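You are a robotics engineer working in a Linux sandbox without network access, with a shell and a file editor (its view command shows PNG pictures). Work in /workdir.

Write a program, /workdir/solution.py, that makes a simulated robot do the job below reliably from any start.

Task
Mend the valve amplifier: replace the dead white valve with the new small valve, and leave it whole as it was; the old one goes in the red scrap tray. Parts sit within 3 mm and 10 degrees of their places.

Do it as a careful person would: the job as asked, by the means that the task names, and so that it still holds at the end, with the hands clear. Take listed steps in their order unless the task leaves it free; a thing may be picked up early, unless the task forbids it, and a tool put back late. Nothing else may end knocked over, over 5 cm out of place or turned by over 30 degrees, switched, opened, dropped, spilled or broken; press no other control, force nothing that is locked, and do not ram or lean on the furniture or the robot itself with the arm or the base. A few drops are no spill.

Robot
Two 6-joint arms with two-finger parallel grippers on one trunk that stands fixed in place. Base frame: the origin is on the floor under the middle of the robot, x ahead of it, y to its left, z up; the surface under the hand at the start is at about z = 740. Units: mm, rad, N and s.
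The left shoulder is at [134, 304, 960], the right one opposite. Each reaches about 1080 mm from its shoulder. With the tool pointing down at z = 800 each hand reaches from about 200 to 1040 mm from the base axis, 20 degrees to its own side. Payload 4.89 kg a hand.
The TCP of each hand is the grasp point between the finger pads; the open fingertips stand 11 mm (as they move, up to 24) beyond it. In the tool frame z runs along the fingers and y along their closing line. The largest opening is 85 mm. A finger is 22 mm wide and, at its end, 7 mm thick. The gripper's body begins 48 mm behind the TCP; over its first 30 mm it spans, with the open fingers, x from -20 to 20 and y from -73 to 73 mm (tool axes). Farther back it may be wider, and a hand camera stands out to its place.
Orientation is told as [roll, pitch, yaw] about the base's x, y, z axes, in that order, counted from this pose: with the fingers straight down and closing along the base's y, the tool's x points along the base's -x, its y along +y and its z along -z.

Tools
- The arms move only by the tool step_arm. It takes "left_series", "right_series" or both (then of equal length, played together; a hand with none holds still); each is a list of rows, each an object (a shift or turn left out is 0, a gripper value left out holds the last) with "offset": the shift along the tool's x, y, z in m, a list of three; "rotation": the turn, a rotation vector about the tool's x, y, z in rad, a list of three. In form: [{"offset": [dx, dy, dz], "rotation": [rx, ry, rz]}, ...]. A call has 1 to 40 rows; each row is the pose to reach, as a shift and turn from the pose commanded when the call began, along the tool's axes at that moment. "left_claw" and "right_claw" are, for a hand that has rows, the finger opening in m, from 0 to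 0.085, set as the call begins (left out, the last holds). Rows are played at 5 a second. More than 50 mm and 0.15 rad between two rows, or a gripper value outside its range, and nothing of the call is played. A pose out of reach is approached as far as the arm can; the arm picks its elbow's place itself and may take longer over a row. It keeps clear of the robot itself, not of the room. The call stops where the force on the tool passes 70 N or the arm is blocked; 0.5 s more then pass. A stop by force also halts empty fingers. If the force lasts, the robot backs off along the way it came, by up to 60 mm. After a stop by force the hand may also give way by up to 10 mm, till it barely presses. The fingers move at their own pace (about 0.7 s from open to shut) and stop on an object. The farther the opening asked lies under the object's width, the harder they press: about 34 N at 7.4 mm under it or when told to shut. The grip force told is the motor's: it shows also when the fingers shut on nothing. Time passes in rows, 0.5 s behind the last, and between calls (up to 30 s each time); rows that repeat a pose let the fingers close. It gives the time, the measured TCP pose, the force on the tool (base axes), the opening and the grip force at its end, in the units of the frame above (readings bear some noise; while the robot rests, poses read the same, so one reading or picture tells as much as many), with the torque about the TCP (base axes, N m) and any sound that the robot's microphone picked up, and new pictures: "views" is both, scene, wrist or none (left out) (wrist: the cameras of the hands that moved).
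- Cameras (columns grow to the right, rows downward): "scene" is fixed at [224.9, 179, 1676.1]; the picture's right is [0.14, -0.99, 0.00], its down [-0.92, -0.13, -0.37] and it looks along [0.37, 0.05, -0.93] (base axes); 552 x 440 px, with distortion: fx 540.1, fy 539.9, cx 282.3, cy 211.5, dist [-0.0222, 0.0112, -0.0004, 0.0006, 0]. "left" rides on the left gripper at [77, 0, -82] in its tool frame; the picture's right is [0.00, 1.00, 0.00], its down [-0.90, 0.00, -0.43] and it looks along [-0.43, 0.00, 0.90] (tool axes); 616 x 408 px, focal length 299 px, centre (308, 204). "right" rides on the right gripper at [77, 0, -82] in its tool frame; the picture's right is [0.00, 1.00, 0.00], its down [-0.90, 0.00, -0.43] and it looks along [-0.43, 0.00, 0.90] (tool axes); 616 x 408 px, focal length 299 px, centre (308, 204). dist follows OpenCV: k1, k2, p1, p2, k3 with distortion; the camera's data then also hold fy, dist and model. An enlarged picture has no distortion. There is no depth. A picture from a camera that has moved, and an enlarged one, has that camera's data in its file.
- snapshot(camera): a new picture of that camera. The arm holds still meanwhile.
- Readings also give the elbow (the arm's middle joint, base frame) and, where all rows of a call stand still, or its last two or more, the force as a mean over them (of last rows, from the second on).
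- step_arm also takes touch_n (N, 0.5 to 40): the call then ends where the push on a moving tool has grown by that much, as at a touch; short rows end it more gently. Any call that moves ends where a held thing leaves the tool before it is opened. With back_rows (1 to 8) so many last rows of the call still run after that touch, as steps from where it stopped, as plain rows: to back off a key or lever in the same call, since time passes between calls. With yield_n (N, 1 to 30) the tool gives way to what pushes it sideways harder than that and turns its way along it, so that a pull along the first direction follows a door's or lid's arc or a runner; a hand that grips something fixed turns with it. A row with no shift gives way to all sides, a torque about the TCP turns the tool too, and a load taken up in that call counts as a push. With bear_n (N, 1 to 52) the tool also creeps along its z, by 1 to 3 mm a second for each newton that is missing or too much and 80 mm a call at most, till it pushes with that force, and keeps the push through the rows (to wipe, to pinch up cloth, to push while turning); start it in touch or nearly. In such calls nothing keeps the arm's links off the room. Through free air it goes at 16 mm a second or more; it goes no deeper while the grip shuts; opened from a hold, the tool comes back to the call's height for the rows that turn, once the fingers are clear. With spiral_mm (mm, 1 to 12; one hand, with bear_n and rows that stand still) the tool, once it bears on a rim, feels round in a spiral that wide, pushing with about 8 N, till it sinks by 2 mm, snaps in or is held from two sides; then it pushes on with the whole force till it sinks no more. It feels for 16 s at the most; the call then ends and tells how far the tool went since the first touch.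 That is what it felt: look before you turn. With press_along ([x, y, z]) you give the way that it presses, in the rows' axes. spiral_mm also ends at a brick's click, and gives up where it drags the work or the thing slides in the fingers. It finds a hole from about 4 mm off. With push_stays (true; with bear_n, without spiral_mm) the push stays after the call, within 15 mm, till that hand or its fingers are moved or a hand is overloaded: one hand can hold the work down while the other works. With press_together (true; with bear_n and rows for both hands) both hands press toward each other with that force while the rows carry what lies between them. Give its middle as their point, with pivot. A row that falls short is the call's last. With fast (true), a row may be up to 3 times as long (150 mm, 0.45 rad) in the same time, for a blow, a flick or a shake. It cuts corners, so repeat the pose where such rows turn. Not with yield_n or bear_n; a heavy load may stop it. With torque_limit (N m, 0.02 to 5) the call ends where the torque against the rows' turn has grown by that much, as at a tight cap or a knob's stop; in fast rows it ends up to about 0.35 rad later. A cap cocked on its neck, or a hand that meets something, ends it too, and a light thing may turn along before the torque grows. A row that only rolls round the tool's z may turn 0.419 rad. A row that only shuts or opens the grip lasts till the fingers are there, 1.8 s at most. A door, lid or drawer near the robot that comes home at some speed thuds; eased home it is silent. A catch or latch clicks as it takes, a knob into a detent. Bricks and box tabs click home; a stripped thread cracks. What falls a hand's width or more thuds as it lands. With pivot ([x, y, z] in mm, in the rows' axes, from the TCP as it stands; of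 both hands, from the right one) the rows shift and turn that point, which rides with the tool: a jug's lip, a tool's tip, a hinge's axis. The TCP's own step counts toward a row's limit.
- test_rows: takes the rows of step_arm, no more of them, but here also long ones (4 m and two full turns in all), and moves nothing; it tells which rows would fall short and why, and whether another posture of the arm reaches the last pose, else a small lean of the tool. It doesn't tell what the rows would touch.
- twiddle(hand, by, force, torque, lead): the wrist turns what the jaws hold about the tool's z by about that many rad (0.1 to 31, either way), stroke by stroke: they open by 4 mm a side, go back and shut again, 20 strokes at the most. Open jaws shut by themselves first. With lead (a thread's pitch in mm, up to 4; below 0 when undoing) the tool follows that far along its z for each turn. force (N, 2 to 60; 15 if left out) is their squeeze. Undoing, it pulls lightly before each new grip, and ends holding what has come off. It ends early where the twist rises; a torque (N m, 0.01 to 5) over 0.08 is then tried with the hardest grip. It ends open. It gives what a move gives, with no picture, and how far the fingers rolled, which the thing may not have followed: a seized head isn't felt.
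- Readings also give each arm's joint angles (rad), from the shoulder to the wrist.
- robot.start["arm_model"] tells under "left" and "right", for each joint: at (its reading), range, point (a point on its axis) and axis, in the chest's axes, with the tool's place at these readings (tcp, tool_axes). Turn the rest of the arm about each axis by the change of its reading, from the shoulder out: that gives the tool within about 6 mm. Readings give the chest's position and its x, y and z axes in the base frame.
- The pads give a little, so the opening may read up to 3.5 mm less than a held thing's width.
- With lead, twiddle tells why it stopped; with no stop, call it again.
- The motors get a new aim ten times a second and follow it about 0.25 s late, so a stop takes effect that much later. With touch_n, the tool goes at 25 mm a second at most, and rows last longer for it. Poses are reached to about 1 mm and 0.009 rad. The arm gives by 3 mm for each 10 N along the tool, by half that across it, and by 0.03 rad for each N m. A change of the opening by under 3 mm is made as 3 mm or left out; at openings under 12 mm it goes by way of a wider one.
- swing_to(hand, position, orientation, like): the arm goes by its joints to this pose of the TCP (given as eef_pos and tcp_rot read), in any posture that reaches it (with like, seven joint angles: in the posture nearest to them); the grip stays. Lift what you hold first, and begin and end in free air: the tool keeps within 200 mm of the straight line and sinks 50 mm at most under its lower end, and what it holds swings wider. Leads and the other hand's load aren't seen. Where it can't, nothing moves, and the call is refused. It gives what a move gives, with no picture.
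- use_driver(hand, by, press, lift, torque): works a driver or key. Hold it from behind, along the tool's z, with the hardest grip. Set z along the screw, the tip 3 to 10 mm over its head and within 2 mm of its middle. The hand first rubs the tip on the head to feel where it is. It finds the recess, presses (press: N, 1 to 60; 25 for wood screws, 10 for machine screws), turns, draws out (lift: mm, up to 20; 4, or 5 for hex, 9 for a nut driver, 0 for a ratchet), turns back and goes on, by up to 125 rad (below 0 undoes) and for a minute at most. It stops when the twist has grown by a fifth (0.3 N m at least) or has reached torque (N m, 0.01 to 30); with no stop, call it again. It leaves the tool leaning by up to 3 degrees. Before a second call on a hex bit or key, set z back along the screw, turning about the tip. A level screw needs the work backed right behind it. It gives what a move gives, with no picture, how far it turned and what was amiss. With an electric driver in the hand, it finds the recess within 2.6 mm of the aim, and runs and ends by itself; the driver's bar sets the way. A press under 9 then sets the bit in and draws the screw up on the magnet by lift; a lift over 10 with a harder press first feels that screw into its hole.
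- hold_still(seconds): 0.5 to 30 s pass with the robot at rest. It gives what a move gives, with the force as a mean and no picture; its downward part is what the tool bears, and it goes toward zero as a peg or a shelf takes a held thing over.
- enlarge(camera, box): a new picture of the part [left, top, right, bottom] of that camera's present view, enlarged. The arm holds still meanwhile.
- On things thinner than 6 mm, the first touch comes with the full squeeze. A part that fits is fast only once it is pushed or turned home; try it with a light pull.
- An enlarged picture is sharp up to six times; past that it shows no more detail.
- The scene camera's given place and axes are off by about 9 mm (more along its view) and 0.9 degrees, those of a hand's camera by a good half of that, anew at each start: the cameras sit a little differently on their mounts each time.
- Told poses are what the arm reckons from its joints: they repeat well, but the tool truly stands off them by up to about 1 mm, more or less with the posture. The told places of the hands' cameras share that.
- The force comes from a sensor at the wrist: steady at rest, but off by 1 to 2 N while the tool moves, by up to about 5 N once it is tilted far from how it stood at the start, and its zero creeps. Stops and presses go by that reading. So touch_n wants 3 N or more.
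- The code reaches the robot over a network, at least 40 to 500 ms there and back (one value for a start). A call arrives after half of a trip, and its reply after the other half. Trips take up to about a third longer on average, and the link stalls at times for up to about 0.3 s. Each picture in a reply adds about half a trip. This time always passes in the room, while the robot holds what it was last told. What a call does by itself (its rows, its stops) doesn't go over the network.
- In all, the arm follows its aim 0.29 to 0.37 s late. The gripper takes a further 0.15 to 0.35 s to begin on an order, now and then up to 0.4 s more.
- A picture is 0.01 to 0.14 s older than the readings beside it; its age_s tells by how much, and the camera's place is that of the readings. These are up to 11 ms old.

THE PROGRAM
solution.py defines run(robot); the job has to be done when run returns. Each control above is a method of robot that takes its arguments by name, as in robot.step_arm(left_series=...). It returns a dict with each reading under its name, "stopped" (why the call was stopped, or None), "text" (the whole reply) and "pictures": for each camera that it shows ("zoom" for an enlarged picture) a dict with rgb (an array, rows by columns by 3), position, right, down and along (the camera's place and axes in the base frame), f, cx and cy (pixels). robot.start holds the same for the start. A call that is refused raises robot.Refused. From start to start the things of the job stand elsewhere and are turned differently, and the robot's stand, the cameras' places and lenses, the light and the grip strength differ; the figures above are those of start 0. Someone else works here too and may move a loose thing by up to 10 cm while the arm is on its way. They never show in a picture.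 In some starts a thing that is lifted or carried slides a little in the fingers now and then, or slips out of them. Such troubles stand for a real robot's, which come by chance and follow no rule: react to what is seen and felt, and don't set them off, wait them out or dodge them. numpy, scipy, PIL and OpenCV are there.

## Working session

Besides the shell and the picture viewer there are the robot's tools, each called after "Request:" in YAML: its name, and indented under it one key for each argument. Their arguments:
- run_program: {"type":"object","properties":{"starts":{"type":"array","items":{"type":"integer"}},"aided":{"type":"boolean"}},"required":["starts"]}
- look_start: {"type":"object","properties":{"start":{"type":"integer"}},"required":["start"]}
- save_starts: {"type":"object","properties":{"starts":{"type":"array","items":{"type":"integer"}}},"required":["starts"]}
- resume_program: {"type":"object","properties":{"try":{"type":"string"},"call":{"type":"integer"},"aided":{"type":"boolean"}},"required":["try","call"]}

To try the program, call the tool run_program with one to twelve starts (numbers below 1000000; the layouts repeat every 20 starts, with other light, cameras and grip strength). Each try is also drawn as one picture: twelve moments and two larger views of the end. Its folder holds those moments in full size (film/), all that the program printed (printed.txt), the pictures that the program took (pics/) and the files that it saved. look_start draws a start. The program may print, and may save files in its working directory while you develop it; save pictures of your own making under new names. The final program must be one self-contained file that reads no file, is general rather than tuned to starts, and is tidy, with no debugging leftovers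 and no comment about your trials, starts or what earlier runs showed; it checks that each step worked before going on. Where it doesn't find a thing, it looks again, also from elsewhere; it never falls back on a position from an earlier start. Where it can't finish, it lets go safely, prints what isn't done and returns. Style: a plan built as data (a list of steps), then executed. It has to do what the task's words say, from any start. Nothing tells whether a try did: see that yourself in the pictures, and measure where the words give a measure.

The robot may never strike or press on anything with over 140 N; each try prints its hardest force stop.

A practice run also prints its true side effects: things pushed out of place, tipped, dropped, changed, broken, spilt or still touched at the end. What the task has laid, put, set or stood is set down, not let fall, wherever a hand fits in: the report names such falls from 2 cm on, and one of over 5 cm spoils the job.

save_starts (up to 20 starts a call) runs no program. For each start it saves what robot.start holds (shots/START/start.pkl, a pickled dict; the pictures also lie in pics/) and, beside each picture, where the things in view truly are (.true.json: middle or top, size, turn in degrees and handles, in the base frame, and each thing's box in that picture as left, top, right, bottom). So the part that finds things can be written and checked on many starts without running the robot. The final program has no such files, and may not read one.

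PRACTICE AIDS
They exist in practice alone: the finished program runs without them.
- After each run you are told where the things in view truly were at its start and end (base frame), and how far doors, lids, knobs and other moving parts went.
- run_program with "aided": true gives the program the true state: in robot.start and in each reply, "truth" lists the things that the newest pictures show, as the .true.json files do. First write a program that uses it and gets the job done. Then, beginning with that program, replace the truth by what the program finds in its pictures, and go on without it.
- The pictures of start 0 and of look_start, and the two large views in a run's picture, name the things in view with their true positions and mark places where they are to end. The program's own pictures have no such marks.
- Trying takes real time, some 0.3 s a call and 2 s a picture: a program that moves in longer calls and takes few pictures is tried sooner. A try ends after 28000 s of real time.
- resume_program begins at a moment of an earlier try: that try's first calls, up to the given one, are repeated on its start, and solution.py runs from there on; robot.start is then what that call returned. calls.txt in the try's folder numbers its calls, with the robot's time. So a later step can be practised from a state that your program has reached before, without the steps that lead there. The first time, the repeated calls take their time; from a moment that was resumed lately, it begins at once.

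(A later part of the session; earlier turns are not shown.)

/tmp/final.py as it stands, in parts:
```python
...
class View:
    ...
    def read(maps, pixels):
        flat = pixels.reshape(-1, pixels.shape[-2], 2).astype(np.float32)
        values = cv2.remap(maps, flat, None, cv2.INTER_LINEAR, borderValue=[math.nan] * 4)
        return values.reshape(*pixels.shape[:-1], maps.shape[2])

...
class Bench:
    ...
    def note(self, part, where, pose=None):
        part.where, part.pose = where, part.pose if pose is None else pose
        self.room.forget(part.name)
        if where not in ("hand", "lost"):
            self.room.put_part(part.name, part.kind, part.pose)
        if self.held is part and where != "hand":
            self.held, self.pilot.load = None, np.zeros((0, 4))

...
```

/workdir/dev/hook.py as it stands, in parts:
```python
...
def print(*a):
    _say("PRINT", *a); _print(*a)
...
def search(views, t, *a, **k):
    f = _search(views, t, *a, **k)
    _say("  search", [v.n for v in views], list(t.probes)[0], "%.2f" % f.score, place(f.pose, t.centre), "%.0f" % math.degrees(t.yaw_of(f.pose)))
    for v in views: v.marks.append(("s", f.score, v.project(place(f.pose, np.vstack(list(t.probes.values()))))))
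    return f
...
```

```bash
cd /workdir && cat > dev/last.py <<'EOF'
"""for each run of a batch: the log since the last injected drop, briefly"""
import sys,re,glob
for f in sorted(glob.glob(f'/workdir/runs/{sys.argv[1]}*/log.txt')):
    L=open(f).read().split('\n'); i=max([j for j,l in enumerate(L) if 'INJECT' in l] or [0]); print('==',f.split('/')[-2]); n=0
    for l in L[i:]:
        if re.search('INJECT|truth|PRINT|pinpoint| held |note.*(lying|standing|tray)|stopped',l):
            print(re.sub(r'\s+',' ',re.sub(r'PRINT .*?: ','! ',l))[:125]); n+=1
            if n>=int(sys.argv[2]): break
EOF
python dev/last.py 025 13
```

```text
== 025_start204
[ 28 49.6] INJECT can [549.7 152.7 940.1]
[ 29 51.5] truth blue shielding can [577.0, 149.0, 771.0] -65.0 77
[ 31 55.1] ! the can has slipped out of the fingers
[ 35 61.1] pinpoint 13 body 0.76 -0.01 [574. 147.8 760.5]
[ 35 61.1] note can lying mid [574. 147.8 760.5] z[99. 15. 0.]
[ 37 63.1] pinpoint 14 body 0.76 -0.00 [574.2 148. 760.5]
[ 37 63.1] note can lying mid [574.2 148. 760.5] z[99. 14. 0.]
[ 39 67.0] pinpoint 15 body 0.77 +0.12 [577.5 150.2 760.5]
[ 42 73.7] held can in tool [55.2 0. 5.1] z[-100 0 0] x[ 0 0 -100]
[ 44 76.6] truth blue shielding can [577.0, 148.0, 810.0] -65.0 77
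[ 45 76.6] held can in tool [49.2 0.6 11.2] z[-98 0 -21] x[ 21 0 -98]
[ 46 78.8] truth blue shielding can [577.0, 148.0, 817.0] -65.0 77
[ 47 78.8] held can in tool [50.5 0. 8.1] z[-97 0 -22] x[ 22 0 -97]
== 025_start206
[ 83 194.8] INJECT new valve [517.4 425.7 858. ]
[ 84 196.8] truth new small valve [569.0, 503.0, 773.0] 31.0 128
[ 86 200.2] ! the new valve has slipped out of the fingers
[ 90 212.8] pinpoint 32 base 0.70 -0.25 [290.8 417.7 756. ]
[ 94 225.8] pinpoint 34 base 0.86 -0.34 [811.5 561.4 756. ]
[ 96 229.6] pinpoint 35 base 0.89 -0.15 [575.7 510.2 778. ]
[ 98 233.2] pinpoint 36 base 0.82 -0.24 [540.7 513.5 756. ]
[102 245.7] pinpoint 38 base 0.60 -0.27 [294. 50.1 756. ]
[104 250.8] pinpoint 39 base 0.87 -0.20 [568.7 503.5 778. ]
[106 254.6] pinpoint 40 base 0.82 -0.22 [541.9 511.7 756. ]
[110 268.3] pinpoint 42 base 0.81 -0.30 [682.6 -99.7 756. ]
[112 271.6] pinpoint 43 base 0.78 -0.33 [ 594.9 -102.2 756. ]
[116 287.0] pinpoint 45 base 0.84 -0.16 [589. 531.8 778. ]
== 025_start207
[ 93 198.4] INJECT new valve [547.9 467.8 763.2]
[ 94 200.2] truth new small valve [549.0, 469.0, 783.0] -90.0 180
[ 95 201.8] truth new small valve [550.0, 469.0, 783.0] -90.0 180
[ 96 203.4] truth new small valve [550.0, 469.0, 812.0] -90.0 180
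[ 97 203.4] held new valve in tool [38.4 -1. 53.2] z[-70 0 -71] x[ 71 0 -70]
[ 98 205.6] truth new small valve [550.0, 469.0, 817.0] -90.0 180
[ 99 205.6] held new valve in tool [39.2 -1.4 51.8] z[-72 0 -70] x[ 70 0 -72]
[100 212.2] truth new small valve [603.0, 464.0, 826.0] 87.0 94
[101 212.2] held new valve in tool [36. -1.2 55.3] z[-67 0 -74] x[ 74 0 -67]
[102 212.2] pinpoint 39 hole 0.73 +0.36 [619. 462.6 740. ]
[103 214.5] truth new small valve [601.0, 464.0, 826.0] 84.0 98
[104 219.6] truth new small valve [601.0, 464.0, 781.0] 84.0 97
[105 220.9] truth new small valve [601.0, 464.0, 805.0] 84.0 98
== 025_start208
[ 76 155.0] INJECT dead valve [714. 164.9 820.7]
[ 77 156.8] truth dead white valve [732.0, 185.0, 756.0] 11.0 92
[ 79 160.3] ! the dead valve has slipped out of the fingers
[ 81 165.5] pinpoint 30 floor 0.79 +0.00 [908.9 -87.7 740. ]
[ 85 176.1] pinpoint 32 base 0.97 +0.18 [732. 184.6 756. ]
[ 85 176.1] note dead valve lying mid [732. 184.6 756. ] z[ 7. 100. 0.]
[ 87 184.7] pinpoint 33 base 0.96 +0.04 [730.4 186.4 756. ]
[ 90 190.7] truth dead white valve [733.0, 185.0, 756.0] 7.0 92
[ 90 190.7] held dead valve in tool [53.2 -0. 29.7] z[-98 0 -21] x[ 20 -28 -94]
[ 91 190.7] held dead valve in tool [52.7 -0.7 30.2] z[-98 0 -21] x[ 20 -28 -94]
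[ 92 193.4] truth dead white valve [732.0, 185.0, 795.0] 7.0 92
[ 93 193.4] held dead valve in tool [47. -1.2 37.6] z[-95 0 -32] x[ 31 -28 -91]
[ 94 195.6] truth dead white valve [732.0, 185.0, 804.0] 7.0 92
== 025_start209
[ 80 187.8] INJECT dead valve [589.2 71.2 869.6]
[ 81 189.3] truth dead white valve [655.0, -32.0, 779.0] 47.0 133
[ 81 189.3] truth red scrap tray [605.0, -23.0, 756.0] -88.0 0
[ 82 191.1] truth dead white valve [654.0, -32.0, 779.0] 45.0 133
[ 83 193.2] ! the dead valve has slipped out of the fingers
[ 85 197.3] pinpoint 29 floor 0.78 +0.00 [605.2 -23.9 740. ]
[ 89 207.1] pinpoint 31 base 0.90 -0.17 [651.7 -34. 760. ]
[ 91 209.7] pinpoint 32 base 0.61 -0.03 [689.5 -10.9 756. ]
[ 93 213.1] pinpoint 33 base 0.80 -0.30 [ 633.2 -150.6 756. ]
[ 97 226.1] pinpoint 35 base 0.84 -0.33 [512.5 449.7 778. ]
[ 99 229.2] pinpoint 36 base 0.84 -0.05 [515.6 446.7 778. ]
[ 99 229.2] note dead valve lying mid [515.6 446.7 778. ] z[-56. -83. 0.]
[101 238.8] pinpoint 37 base 0.64 -0.29 [516.7 455.1 778. ]
== 025_start211
[116 217.3] INJECT dead valve [733.8 56. 866.3]
[117 218.4] truth dead white valve [781.0, 23.0, 810.0] 4.0 93
[119 221.1] ! the dead valve has slipped out of the fingers
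[121 225.3] pinpoint 41 floor 0.85 +0.00 [755.8 -71.9 740. ]
[131 247.9] pinpoint 46 base 0.97 -0.10 [775.7 56.5 811. ]
[131 247.9] note dead valve lying mid [775.7 56.5 811. ] z[-13. 99. 0.]
[133 253.4] pinpoint 47 base 0.90 +0.02 [776. 50.7 811. ]
[136 259.3] truth dead white valve [781.0, 22.0, 810.0] 4.0 93
[138 263.1] ! the dead valve did not come between the fingers
[140 266.9] pinpoint 48 floor 0.85 +0.00 [755.9 -72. 740. ]
[144 278.6] pinpoint 50 base 0.90 +0.21 [776.5 57.1 811. ]
[144 278.6] note dead valve lying mid [776.5 57.1 811. ] z[-13. 99. 0.]
[146 284.2] pinpoint 51 base 0.91 +0.02 [775.8 50.6 811. ]
```

```bash
cd /workdir; ls; ls dev; ls runs | tail -30; wc -l dev/p*.py
```

```text
dev
pics
runs
shots
solution.py
start0
build.sh
collect.py
data.py
ed.py
errs.pkl
hook.py
inhand.py
kin.py
last.py
layouts.py
lg
lib0.py
load.py
lyset.py
mk
mock.py
mont.py
montage.py
off.py
ortho.py
p1_motion.py
p2_vision.py
p3_job.py
shots.py
show.py
sum
x_drop.py
x_flip.py
019_start49
019_start51
019_start52
019_start57
019_start59
020_start100
020_start101
020_start102
020_start103
020_start104
020_start105
020_start106
020_start107
020_start108
020_start109
021_start105
022_start105
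023_start105
024_start200
024_start201
024_start202
024_start203
024_start205
024_start210
025_start204
025_start206
025_start207
025_start208
025_start209
025_start211
  509 dev/p1_motion.py
  407 dev/p2_vision.py
  701 dev/p3_job.py
 1617 total
```

```bash
cd /workdir; cat dev/p1_motion.py
```

```text
"""Replace the dead valve of a valve amplifier with the left hand.

The can comes off and is stood on the bench, the dead valve is laid in the tray, the new one is
stood in its wooden block, taken again from above with its stripe toward the hand camera and
pushed home, and the can goes back on. Lengths are in mm, poses are 4 x 4 matrices in the base
frame. A part's own frame has its origin at its foot and z along its axis.
"""
import contextlib
import copy
import itertools
import math
from collections import namedtuple
from dataclasses import dataclass

import cv2
import numpy as np
from scipy.spatial.transform import Rotation

TABLE = 740.0
DECK = TABLE + 55.0
BLOCK_TOP = TABLE + 22.0
TRAY_FLOOR = TABLE + 4.0
SPIGOT = 14.0
PAD_TIP = 22.0
FULLY_OPEN = 85.0
LEANS = np.radians([40, 33, 47, 55, 26, 19])

# A drum is a round piece of a part whose outline shows as a step in one of a picture's maps.
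# Ledges are more edges that show from above: radius, height, and 1 if lighter outside, else -1.
Drum = namedtuple("Drum", "radius lip low high is_top channel step ledges", defaults=[()])
# Radius is where the fingers hold, girth what it lies on; stations are places for a side grip.
# Seat is the height of its foot over the deck when it is home.
Kind = namedtuple("Kind", "length radius girth seat stations drum")
COLLAR_AND_MICAS = ((16.5, 38.0, 1), (13.75, 37.0, -1), (12.1, 44.3, -1), (12.1, 66.6, -1))
VALVE = Kind(86.0, 14.5, 16.0, 1.0, (54.0, 61.0, 68.0), Drum(16.0, 0.0, 14.5, 36.5, False, 0, 0.3, COLLAR_AND_MICAS))
CAN = Kind(92.0, 20.0, 20.5, 0.0, (55.0, 70.0, 40.0), Drum(19.85, 0.6, 0.0, 91.7, True, 1, 0.35))
HOLE = Drum(11.4, 0.0, 22.0, 22.0, True, 0, 0.6)

# The amplifier about its small socket, x away from the front: centre, half sizes, rounding.
CHASSIS = [((38, 55, DECK - 28), (85, 170, 28), 0)]
FITTINGS = [
    ((-54, 30, DECK - 28), (8, 125, 11), 0),
    ((0, 0, DECK + 7), (15, 15, 6), 2),
    ((80, 45, DECK + 30), (38, 36, 30), 0),
    ((82, 165, DECK + 36), (41, 43, 36), 0),
    ((87, -85, DECK + 20), (0, 0, 22), 18),
    ((0, 117, DECK + 45), (0, 0, 43), 19),
    ((0, 177, DECK + 45), (0, 0, 43), 19),
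]
PEDALS = [((230, -560, TABLE + 45), (90, 270, 45), 0)]
TRAY_WALLS = [((0, 0, 2), (65, 45, 2), 0)] + [box for side in (-1, 1) for box in (
    ((side * 63.5, 0, 16), (1.5, 45, 16), 0), ((0, side * 43.5, 16), (65, 1.5, 16), 0))]
TRUNK = [((-20, 0, 420), (170, 520, 420), 0), ((60, 420, 900), (0, 0, 70), 80)]

X, Y, Z = np.eye(3)


class Trouble(Exception):
    """A step did not work out; it may be tried again."""


class NoRoom(Trouble):
    """None of the poses that would do is in reach and clear."""


# ---------------------------------------------------------------------------------- geometry

def unit(v):
    return v / np.linalg.norm(v, axis=-1, keepdims=True)


def rigid(position=(0, 0, 0), turn=(0, 0, 0)):
    pose = np.eye(4)
    pose[:3, :3] = cv2.Rodrigues(np.array(turn, float))[0]
    pose[:3, 3] = position
    return pose


def spin(angle):
    return rigid(turn=Z * angle)


def frame(position, z, x):
    z = unit(np.asarray(z, float))
    x = unit(x - z * (z @ x))
    pose = rigid(position)
    pose[:3, :3] = np.column_stack([x, np.cross(z, x), z])
    return pose


def moved(pose, shift):
    return rigid(shift) @ pose


def turned(pose, pivot, turn):
    return rigid(pivot, turn) @ moved(pose, -pivot)


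def place(pose, points):
    return np.asarray(points, float) @ pose[:3, :3].T + pose[:3, 3]


def apart(one, other):
    """How far two poses lie apart as seen from above."""
    return float(np.linalg.norm((one - other)[:2, 3]))


def inverse(pose):
    return np.linalg.inv(pose)


def turn_of(pose):
    return Rotation.from_matrix(pose[:3, :3]).as_rotvec()


def heading(angle):
    return np.array([math.cos(angle), math.sin(angle), 0.0])


def bearing(v):
    return math.atan2(v[1], v[0])


def wrap(angle):
    return (angle + math.pi) % math.tau - math.pi


def degrees(*angles):
    return [math.radians(a) for a in angles]


def circle(count):
    return np.arange(count) * math.tau / count


def lying(kind, x, y, yaw, floor=TABLE):
    """A part on its side with its middle over (x, y), its top toward yaw and its x axis up."""
    return frame(np.array([x, y, floor + kind.girth]) - heading(yaw) * kind.length / 2, heading(yaw), Z)


def attitude(yaw, pitch=0.0, roll=0.0):
    """The tool's turn, counted from fingers down and camera toward the robot."""
    return spin(yaw) @ rigid(turn=Y * pitch) @ rigid(turn=X * roll) @ rigid(turn=Y * math.pi)


def middle(kind, pose):
    return place(pose, Z * kind.length / 2)


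def between(start, end, stride, swing, long_way=False):
    """Poses on a straight line from start to end, with the twist about the tool's z kept apart."""
    z0, z1 = start[:3, 2], end[:3, 2]
    axis = np.cross(z0, z1)
    tilt = axis / max(np.linalg.norm(axis), 1e-9) * math.atan2(np.linalg.norm(axis), z0 @ z1)
    rest = inverse(rigid(turn=tilt) @ start) @ end
    twist = bearing(rest[:3, 0])
    if long_way:
        twist -= math.copysign(math.tau, twist)
    shift = end[:3, 3] - start[:3, 3]
    count = math.ceil(max(np.linalg.norm(shift) / stride, math.hypot(np.linalg.norm(tilt), twist) / swing, 1))
    poses = []
    for part in np.arange(1, count + 1) / count:
        pose = rigid(turn=tilt * part) @ start @ spin(twist * part)
        pose[:3, 3] = start[:3, 3] + shift * part
        poses.append(pose)
    return poses


# ------------------------------------------------------------------------------------- the arm

class Linkage:
    """One arm's kinematics, from the model that the robot tells."""

    JOINTS = [0, 1, 3, 4, 5, 6]

    def __init__(self, start, side):
        model, chest = start["arm_model"][side], np.array(start["chest position"])
        self.home = np.array(model["at"])[self.JOINTS]
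        self.low, self.high = (np.array(model["range"])[self.JOINTS] + [0.08, -0.08]).T
        self.low[2], self.low[4], self.high[4] = 0.4, 0.45, 2.5
        self.points = np.array(model["point"])[self.JOINTS] + chest
        self.axes = unit(np.array(model["axis"])[self.JOINTS])
        self.tool = frame(model["tcp"] + chest, model["tool_axes"][2], np.array(model["tool_axes"][0]))
        self.wariness = 0.0

    def forward(self, angles):
        turn, shift, points, axes = np.eye(3), np.zeros(3), [], []
        for point, axis, angle in zip(self.points, self.axes, angles - self.home):
            points.append(turn @ point + shift)
            axes.append(turn @ axis)
            turn = turn @ cv2.Rodrigues(axis * angle)[0]
            shift = points[-1] - turn @ point
        chain = rigid(shift)
        chain[:3, :3] = turn
        return chain @ self.tool, np.array(points), np.array(axes)

    def solve(self, pose, near=None):
        """Joint angles for a pose: next to the angles given, else in the arm's usual posture."""
        angles = (self.home if near is None else near).copy()
        if near is None:
            angles[5] += bearing((inverse(self.tool) @ pose)[:3, 0]) * (self.axes[5] @ self.tool[:3, 2])
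        for _ in range(25):
            reached, points, axes = self.forward(angles)
            error = np.r_[(pose - reached)[:3, 3] / 300, cv2.Rodrigues(pose[:3, :3] @ reached[:3, :3].T)[0].ravel()]
            if np.linalg.norm(error) < 2e-3:
                if near is None:
                    angles[5] = wrap(angles[5])
                return angles if np.all((self.low < angles) & (angles < self.high)) else None
            slope = np.vstack([np.cross(axes, reached[:3, 3] - points).T / 300, axes.T])
            step = np.linalg.solve(slope.T @ slope + 1e-4 * np.eye(6), slope.T @ error)
            angles += step * min(1.0, 0.5 / np.abs(step).max())
        return None

    def balls(self, angles):
        """Forearm and wrist as spheres (x, y, z, radius), with room to spare."""
        tool, (_, _, elbow, wrist, knuckle, hand), axes = self.forward(angles)
        heel = hand + tool[:3, 2] * ((knuckle - hand) @ tool[:3, 2])
        forearm = [np.r_[elbow + (wrist - elbow) * t, 72 - 20 * t] for t in np.linspace(0, 1, 7)]
        housings = [np.r_[p, 54] for p in (wrist + 20 * unit(wrist - knuckle), (wrist + knuckle) / 2,
                                           knuckle - 10 * axes[4], (knuckle + heel) / 2, heel - 15 * tool[:3, 2], hand)]
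        return np.array(forearm + housings + [np.r_[wrist + 50 * unit(wrist - elbow), 64]]) + [0, 0, 0, self.wariness]


def hand_balls(opening):
    """Fingers, gripper and camera as spheres in the tool frame; the first 16 are the pads."""
    half, drawn = opening / 2, 11 * max(0.0, (opening - 35) / 50) ** 2
    pads = [(x, s * (half + y), z - drawn, r) for s in (-1, 1) for x, y, z, r in (
        (-7, 4, 18, 4), (7, 4, 18, 4), (-5, 5, 8, 6), (5, 5, 8, 6),
        (-5, 6, -2, 7), (5, 6, -2, 7), (-5, 6, -12, 7), (5, 6, -12, 7))]
    links = [(0, s * y, z, r) for s in (-1, 1) for y, z, r in (
        (half + 18, -32 - drawn, 15), (half + 5, -38 - drawn, 19), (half / 2 + 36, -56 - drawn, 17),
        (55, -80 - drawn, 19), (18, -72, 26))]
    body = [(0, 0, -115, 46), (0, 0, -150, 46), (0, 0, -190, 48), (-43, 0, -95, 26), (-43, 0, -118, 26),
            (82, 0, -102, 30), (55, 0, -120, 18)]
    return np.array(pads + links + body, float)


def finger_boxes(pose, opening):
    """What the fingers cover in a picture: the two pads, then the links."""
    balls = hand_balls(opening)
    pads = [(pose @ rigid((0, side * (opening / 2 + 4), balls[0, 2] - 16)), np.array([11, 4, 20]), 0)
            for side in (-1, 1)]
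    return pads + ball_boxes(pose, balls[16:26])


def ball_boxes(pose, balls):
    return [(pose @ rigid(ball[:3]), np.zeros(3), ball[3]) for ball in balls]


def part_balls(kind, pose):
    along = np.linspace(10, kind.length - 10, 5)
    return np.column_stack([place(pose, np.outer(along, Z)), np.full(5, kind.girth)])


class Arm:
    """Plays poses on one arm and keeps its latest readings."""

    def __init__(self, robot, side):
        self.robot, self.side, self.reading = robot, side, robot.start
        self.linkage = Linkage(robot.start, side)
        self.aim = self.pose
        self.heard = ""
        self.watch = None

    @property
    def pose(self):
        pose = rigid(self.reading[self.side + "_eef_pos"])
        pose[:3, :3] = Rotation.from_euler("xyz", self.reading[self.side + "_tcp_rot"]).as_matrix() * [-1, 1, -1]
        return pose

    @property
    def angles(self):
        return np.array(self.reading[self.side + "_joint angles"])[Linkage.JOINTS]

    @property
    def opening(self):
        return self.reading[self.side + "_opening"]

    def play(self, poses, claw=None, **options):
        """Go through the poses. Returns why the robot stopped early, or None."""
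        for first in range(0, len(poses), 40):
            chunk, back = poses[first:first + 40], inverse(self.aim)
            rows = [{"offset": ((back @ p)[:3, 3] / 1000).tolist(), "rotation": turn_of(back @ p).tolist()}
                    for p in chunk]
            order = {self.side + "_series": rows}
            if claw is not None:
                order[self.side + "_claw"] = claw / 1000
            self.reading = self.robot.step_arm(**order, **options)
            self.heard += " " + str(self.reading.get("heard", ""))
            gap = inverse(chunk[-1]) @ self.pose
            if self.reading["stopped"] or "bear_n" in options or np.linalg.norm(gap[:3, 3]) > 4:
                self.aim = self.pose
            else:
                self.aim = chunk[-1] @ rigid(gap[:3, 3] * 0.4, turn_of(gap) * 0.4)
            if "blocked" in (self.reading["stopped"] or ""):
                self.linkage.wariness = min(self.linkage.wariness + 8, 16)
            if self.watch:
                self.watch()
            if self.reading["stopped"]:
                return self.reading["stopped"]
        return None

    def line(self, goal, stride=25.0, swing=0.1, rest=0, **options):
        return self.play(between(self.aim, goal, stride, swing) + [goal] * rest, **options)

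    def fingers(self, opening):
        self.play([self.aim] * 3, claw=opening)


# ------------------------------------------------------------------------------------ the room

class Room:
    """What is known to stand about, as named groups of rounded boxes."""

    def __init__(self):
        self.groups = {}
        self.put("table", np.eye(4), [((1000, 0, TABLE - 50), (2000, 2000, 50), 0)])
        self.put("trunk", np.eye(4), TRUNK)

    def put(self, name, pose, boxes):
        self.groups[name] = [(pose @ rigid(centre), np.array(half, float), rounding)
                             for centre, half, rounding in boxes]

    def put_part(self, name, kind, pose):
        self.put(name, pose, [((0, 0, kind.length / 2), (0, 0, kind.length / 2 - 12), kind.girth)])

    def forget(self, name):
        self.groups.pop(name, None)

    def boxes(self, ignore=()):
        return [box for name, group in self.groups.items() if name not in ignore for box in group]

    def clearance(self, balls, ignore=()):
        poses, halves, roundings = (np.array(column) for column in zip(*self.boxes(ignore)))
        local = np.einsum("nbi,bij->nbj", balls[:, None, :3] - poses[:, :3, 3], poses[:, :3, :3])
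        beyond = np.abs(local) - halves
        distance = np.linalg.norm(np.maximum(beyond, 0), axis=2) + np.minimum(beyond.max(axis=2), 0)
        return float((distance - roundings - balls[:, 3:]).min())


Option = namedtuple("Option", "cost poses note", defaults=[None])


class Pilot:
    """Chooses poses and ways for the working arm that keep clear of the room."""

    def __init__(self, arm, room):
        self.arm, self.room = arm, room
        self.load = np.zeros((0, 4))
        self.crossings = []

    def clearance(self, pose, angles, opening, ignore=(), loaded=False):
        hand = np.vstack([hand_balls(opening), self.load]) if loaded else hand_balls(opening)
        hand[:, :3] = place(pose, hand[:, :3])
        links = self.arm.linkage.balls(angles)
        folded = np.linalg.norm(hand[:, None, :3] - links[:8, :3], axis=2) - hand[:, 3:] - links[:8, 3]
        low = self.room.clearance(hand[:16], ignore)
        rest = self.room.clearance(np.vstack([hand[16:], links]), ignore)
        spare = self.room.clearance(np.vstack([hand, links]), (*ignore, "table"))
        return min(low, rest, folded.min()), spare

    def choose(self, options, opening, ignore=(), sequel=None, wanted=15.0):
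        """The best option whose poses are all in reach and clear, or None. Sequel adds to its cost."""
        best, least = None, math.inf
        for option in sorted(options, key=lambda o: o.cost):
            if option.cost >= least:
                break
            angles, room_left = None, wanted
            for pose in option.poses:
                angles = self.arm.linkage.solve(pose, angles)
                hard, spare = (-1, 0) if angles is None else self.clearance(pose, angles, opening, ignore)
                if hard < 0:
                    break
                room_left = min(room_left, spare)
            else:
                cost = option.cost + 2 * (1 - room_left / wanted) + 0.1 * np.abs(angles - self.arm.angles).max()
                if sequel and cost < least:
                    cost += sequel(option.note)
                if cost < least:
                    best, least = option, cost
        return best and best._replace(cost=least)

    def ways(self, start, goal):
        """Lists of corners to go by, the short and low ones first."""
        def over(pose, height, where=None):
            return moved(pose, np.r_[(pose[:2, 3] if where is None else where), height] - pose[:3, 3])

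        def effort(corners):
            points = np.array([c[:3, 3] for c in [start] + corners])
            return np.linalg.norm(np.diff(points, axis=0), axis=1).sum() + 3 * bool(len(self.load)) * points[:, 2].max()

        ways = [[goal]]
        for rise in (0, 25, 55, 90, 140, 200):
            height = max(start[2, 3], goal[2, 3]) + rise
            ways.append([over(start, height), over(goal, height), goal])
            for spot in self.crossings:
                ways.append([over(start, height), over(start, height, spot), over(goal, height, spot),
                             over(goal, height), goal])
                ways += [[over(start, height), over(end, height, spot), over(goal, height), goal]
                         for end in (start, goal)]
        return sorted(ways, key=effort)

    def route(self, goal, opening, ignore=(), margin=6.0):
        start, first, last = self.arm.aim, self.arm.angles, self.arm.linkage.solve(goal)
        if last is None:
            return None
        ends = [(pose[:3, 3], self.clearance(pose, angles, opening, ignore, True)[0] - 1)
                for pose, angles in ((start, first), (goal, last))]
        stride, swing = (30.0, 0.12) if len(self.load) else (42.0, 0.14)

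        def needed(pose):
            """The margin, but less near an end that is itself tight."""
            near = [(gap, np.linalg.norm(pose[:3, 3] - at)) for at, gap in ends]
            return min(margin, *(min(gap + 0.1 * way, max(gap, 0.1 * way - 12, 0)) for gap, way in near))

        def trace(poses, angles):
            for pose in poses:
                angles = self.arm.linkage.solve(pose, angles)
                if angles is None or self.clearance(pose, angles, opening, ignore, True)[0] < needed(pose):
                    return None
            return angles

        for corners in self.ways(start, goal):
            poses, angles = [start], first
            for corner in corners:
                if np.allclose(corner, poses[-1], atol=1e-3):
                    continue
                turning = not np.allclose(corner[:3, :3], poses[-1][:3, :3], atol=0.02)
                for long_way in (False, True)[:1 + turning]:
                    leg = between(poses[-1], corner, stride, swing, long_way)
                    reached = trace(leg, angles)
                    if reached is not None:
                        poses, angles = poses + leg + [corner], reached
                        break
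                else:
                    break
            else:
                return poses[1:] or [goal]
        return None

    def reach(self, options, claw=None, ignore=(), opening=None, sequel=None):
        """Go to the first pose of the best option that there is a way to, and return that option."""
        options = list(options)
        for _ in range(5):
            best = self.choose(options, opening or claw or self.arm.opening, ignore, sequel)
            if best is None:
                break
            poses = self.route(best.poses[0], max(self.arm.opening, claw or 0))
            if poses is not None:
                self.follow(poses, claw)
                return best
            options = [option for option in options if option.poses is not best.poses]
        raise NoRoom("the arm has no room there")

    def follow(self, poses, claw=None):
        def miss():
            return np.linalg.norm((self.arm.pose - poses[-1])[:3, 3])

        stopped = self.arm.play(poses + poses[-1:], claw)
        if not stopped and 5 < miss() < 15:
            stopped = self.arm.line(poses[-1], 3.0, touch_n=6)
        if stopped or miss() > 5:
            self.arm.line(moved(self.arm.aim, Z * 30), 10.0)
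            raise Trouble("the arm did not get there: %s" % (stopped or "it fell short"))


# --------------------------------------------------------------------------------------- grips

def grip_on(station, depth, lean, flipped=False):
    """The tool in a part's frame, coming from its +x side and leaning over its top by lean.

    The tool's axis meets the part's at station, depth beyond the TCP. The camera is on the
    side of the part's foot unless flipped.
    """
    z = -X * math.cos(lean) - Z * math.sin(lean)
    x = X * math.sin(lean) - Z * math.cos(lean)
    return frame(Z * station - z * depth, z, -x if flipped else x)


def side_grips(kind, leans, rolls=(0.0,), skews=(0.0,)):
    """Grips on a lying part that keep the fingertips just off the ground, each with its cost.

    A grip is rolled about the part's axis and skewed about the upright; the part follows a skew.
    """
    for lean, roll, skew, station, flipped in itertools.product(leans, rolls, skews, kind.stations, (False, True)):
        corner = 11 * abs(math.sin(lean)) * math.cos(roll) + (kind.radius + 12) * abs(math.sin(roll))
        depth = PAD_TIP - (kind.girth - 3 - corner) / (math.cos(lean) * math.cos(roll))
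        if depth < 19:
            cost = abs(lean - leans[0]) + 3 * abs(roll) + 4 * abs(skew) + abs(station - kind.stations[0]) / 20
            grip = spin(roll) @ grip_on(station, max(depth, 4.0), lean, flipped)
            yield cost + 0.2 * flipped, turned(grip, Z * station, X * skew)


def top_grips(kind):
    """Grips from above with the camera about on the side of the part's x axis; they lean only at need."""
    for turn, lean in itertools.product(degrees(*range(-45, 46, 15)), degrees(*range(-16, 17, 4))):
        yield abs(turn) + 6 * abs(lean), spin(turn) @ grip_on(kind.length - 24, 0.0, math.pi / 2 + lean)


def squared(grip):
    """The grip as it is once the pads have centred the part and lined it up between them."""
    part = inverse(grip)
    axis = unit(part[:3, 2] * [1, 0, 1])
    station = -part[:3, 3] @ part[:3, 2]
    return inverse(frame(place(part, Z * station) * [1, 0, 1] - axis * station, axis, part[:3, 0]))


def backed(pose, distance):
    return pose @ rigid(-Z * distance)
```

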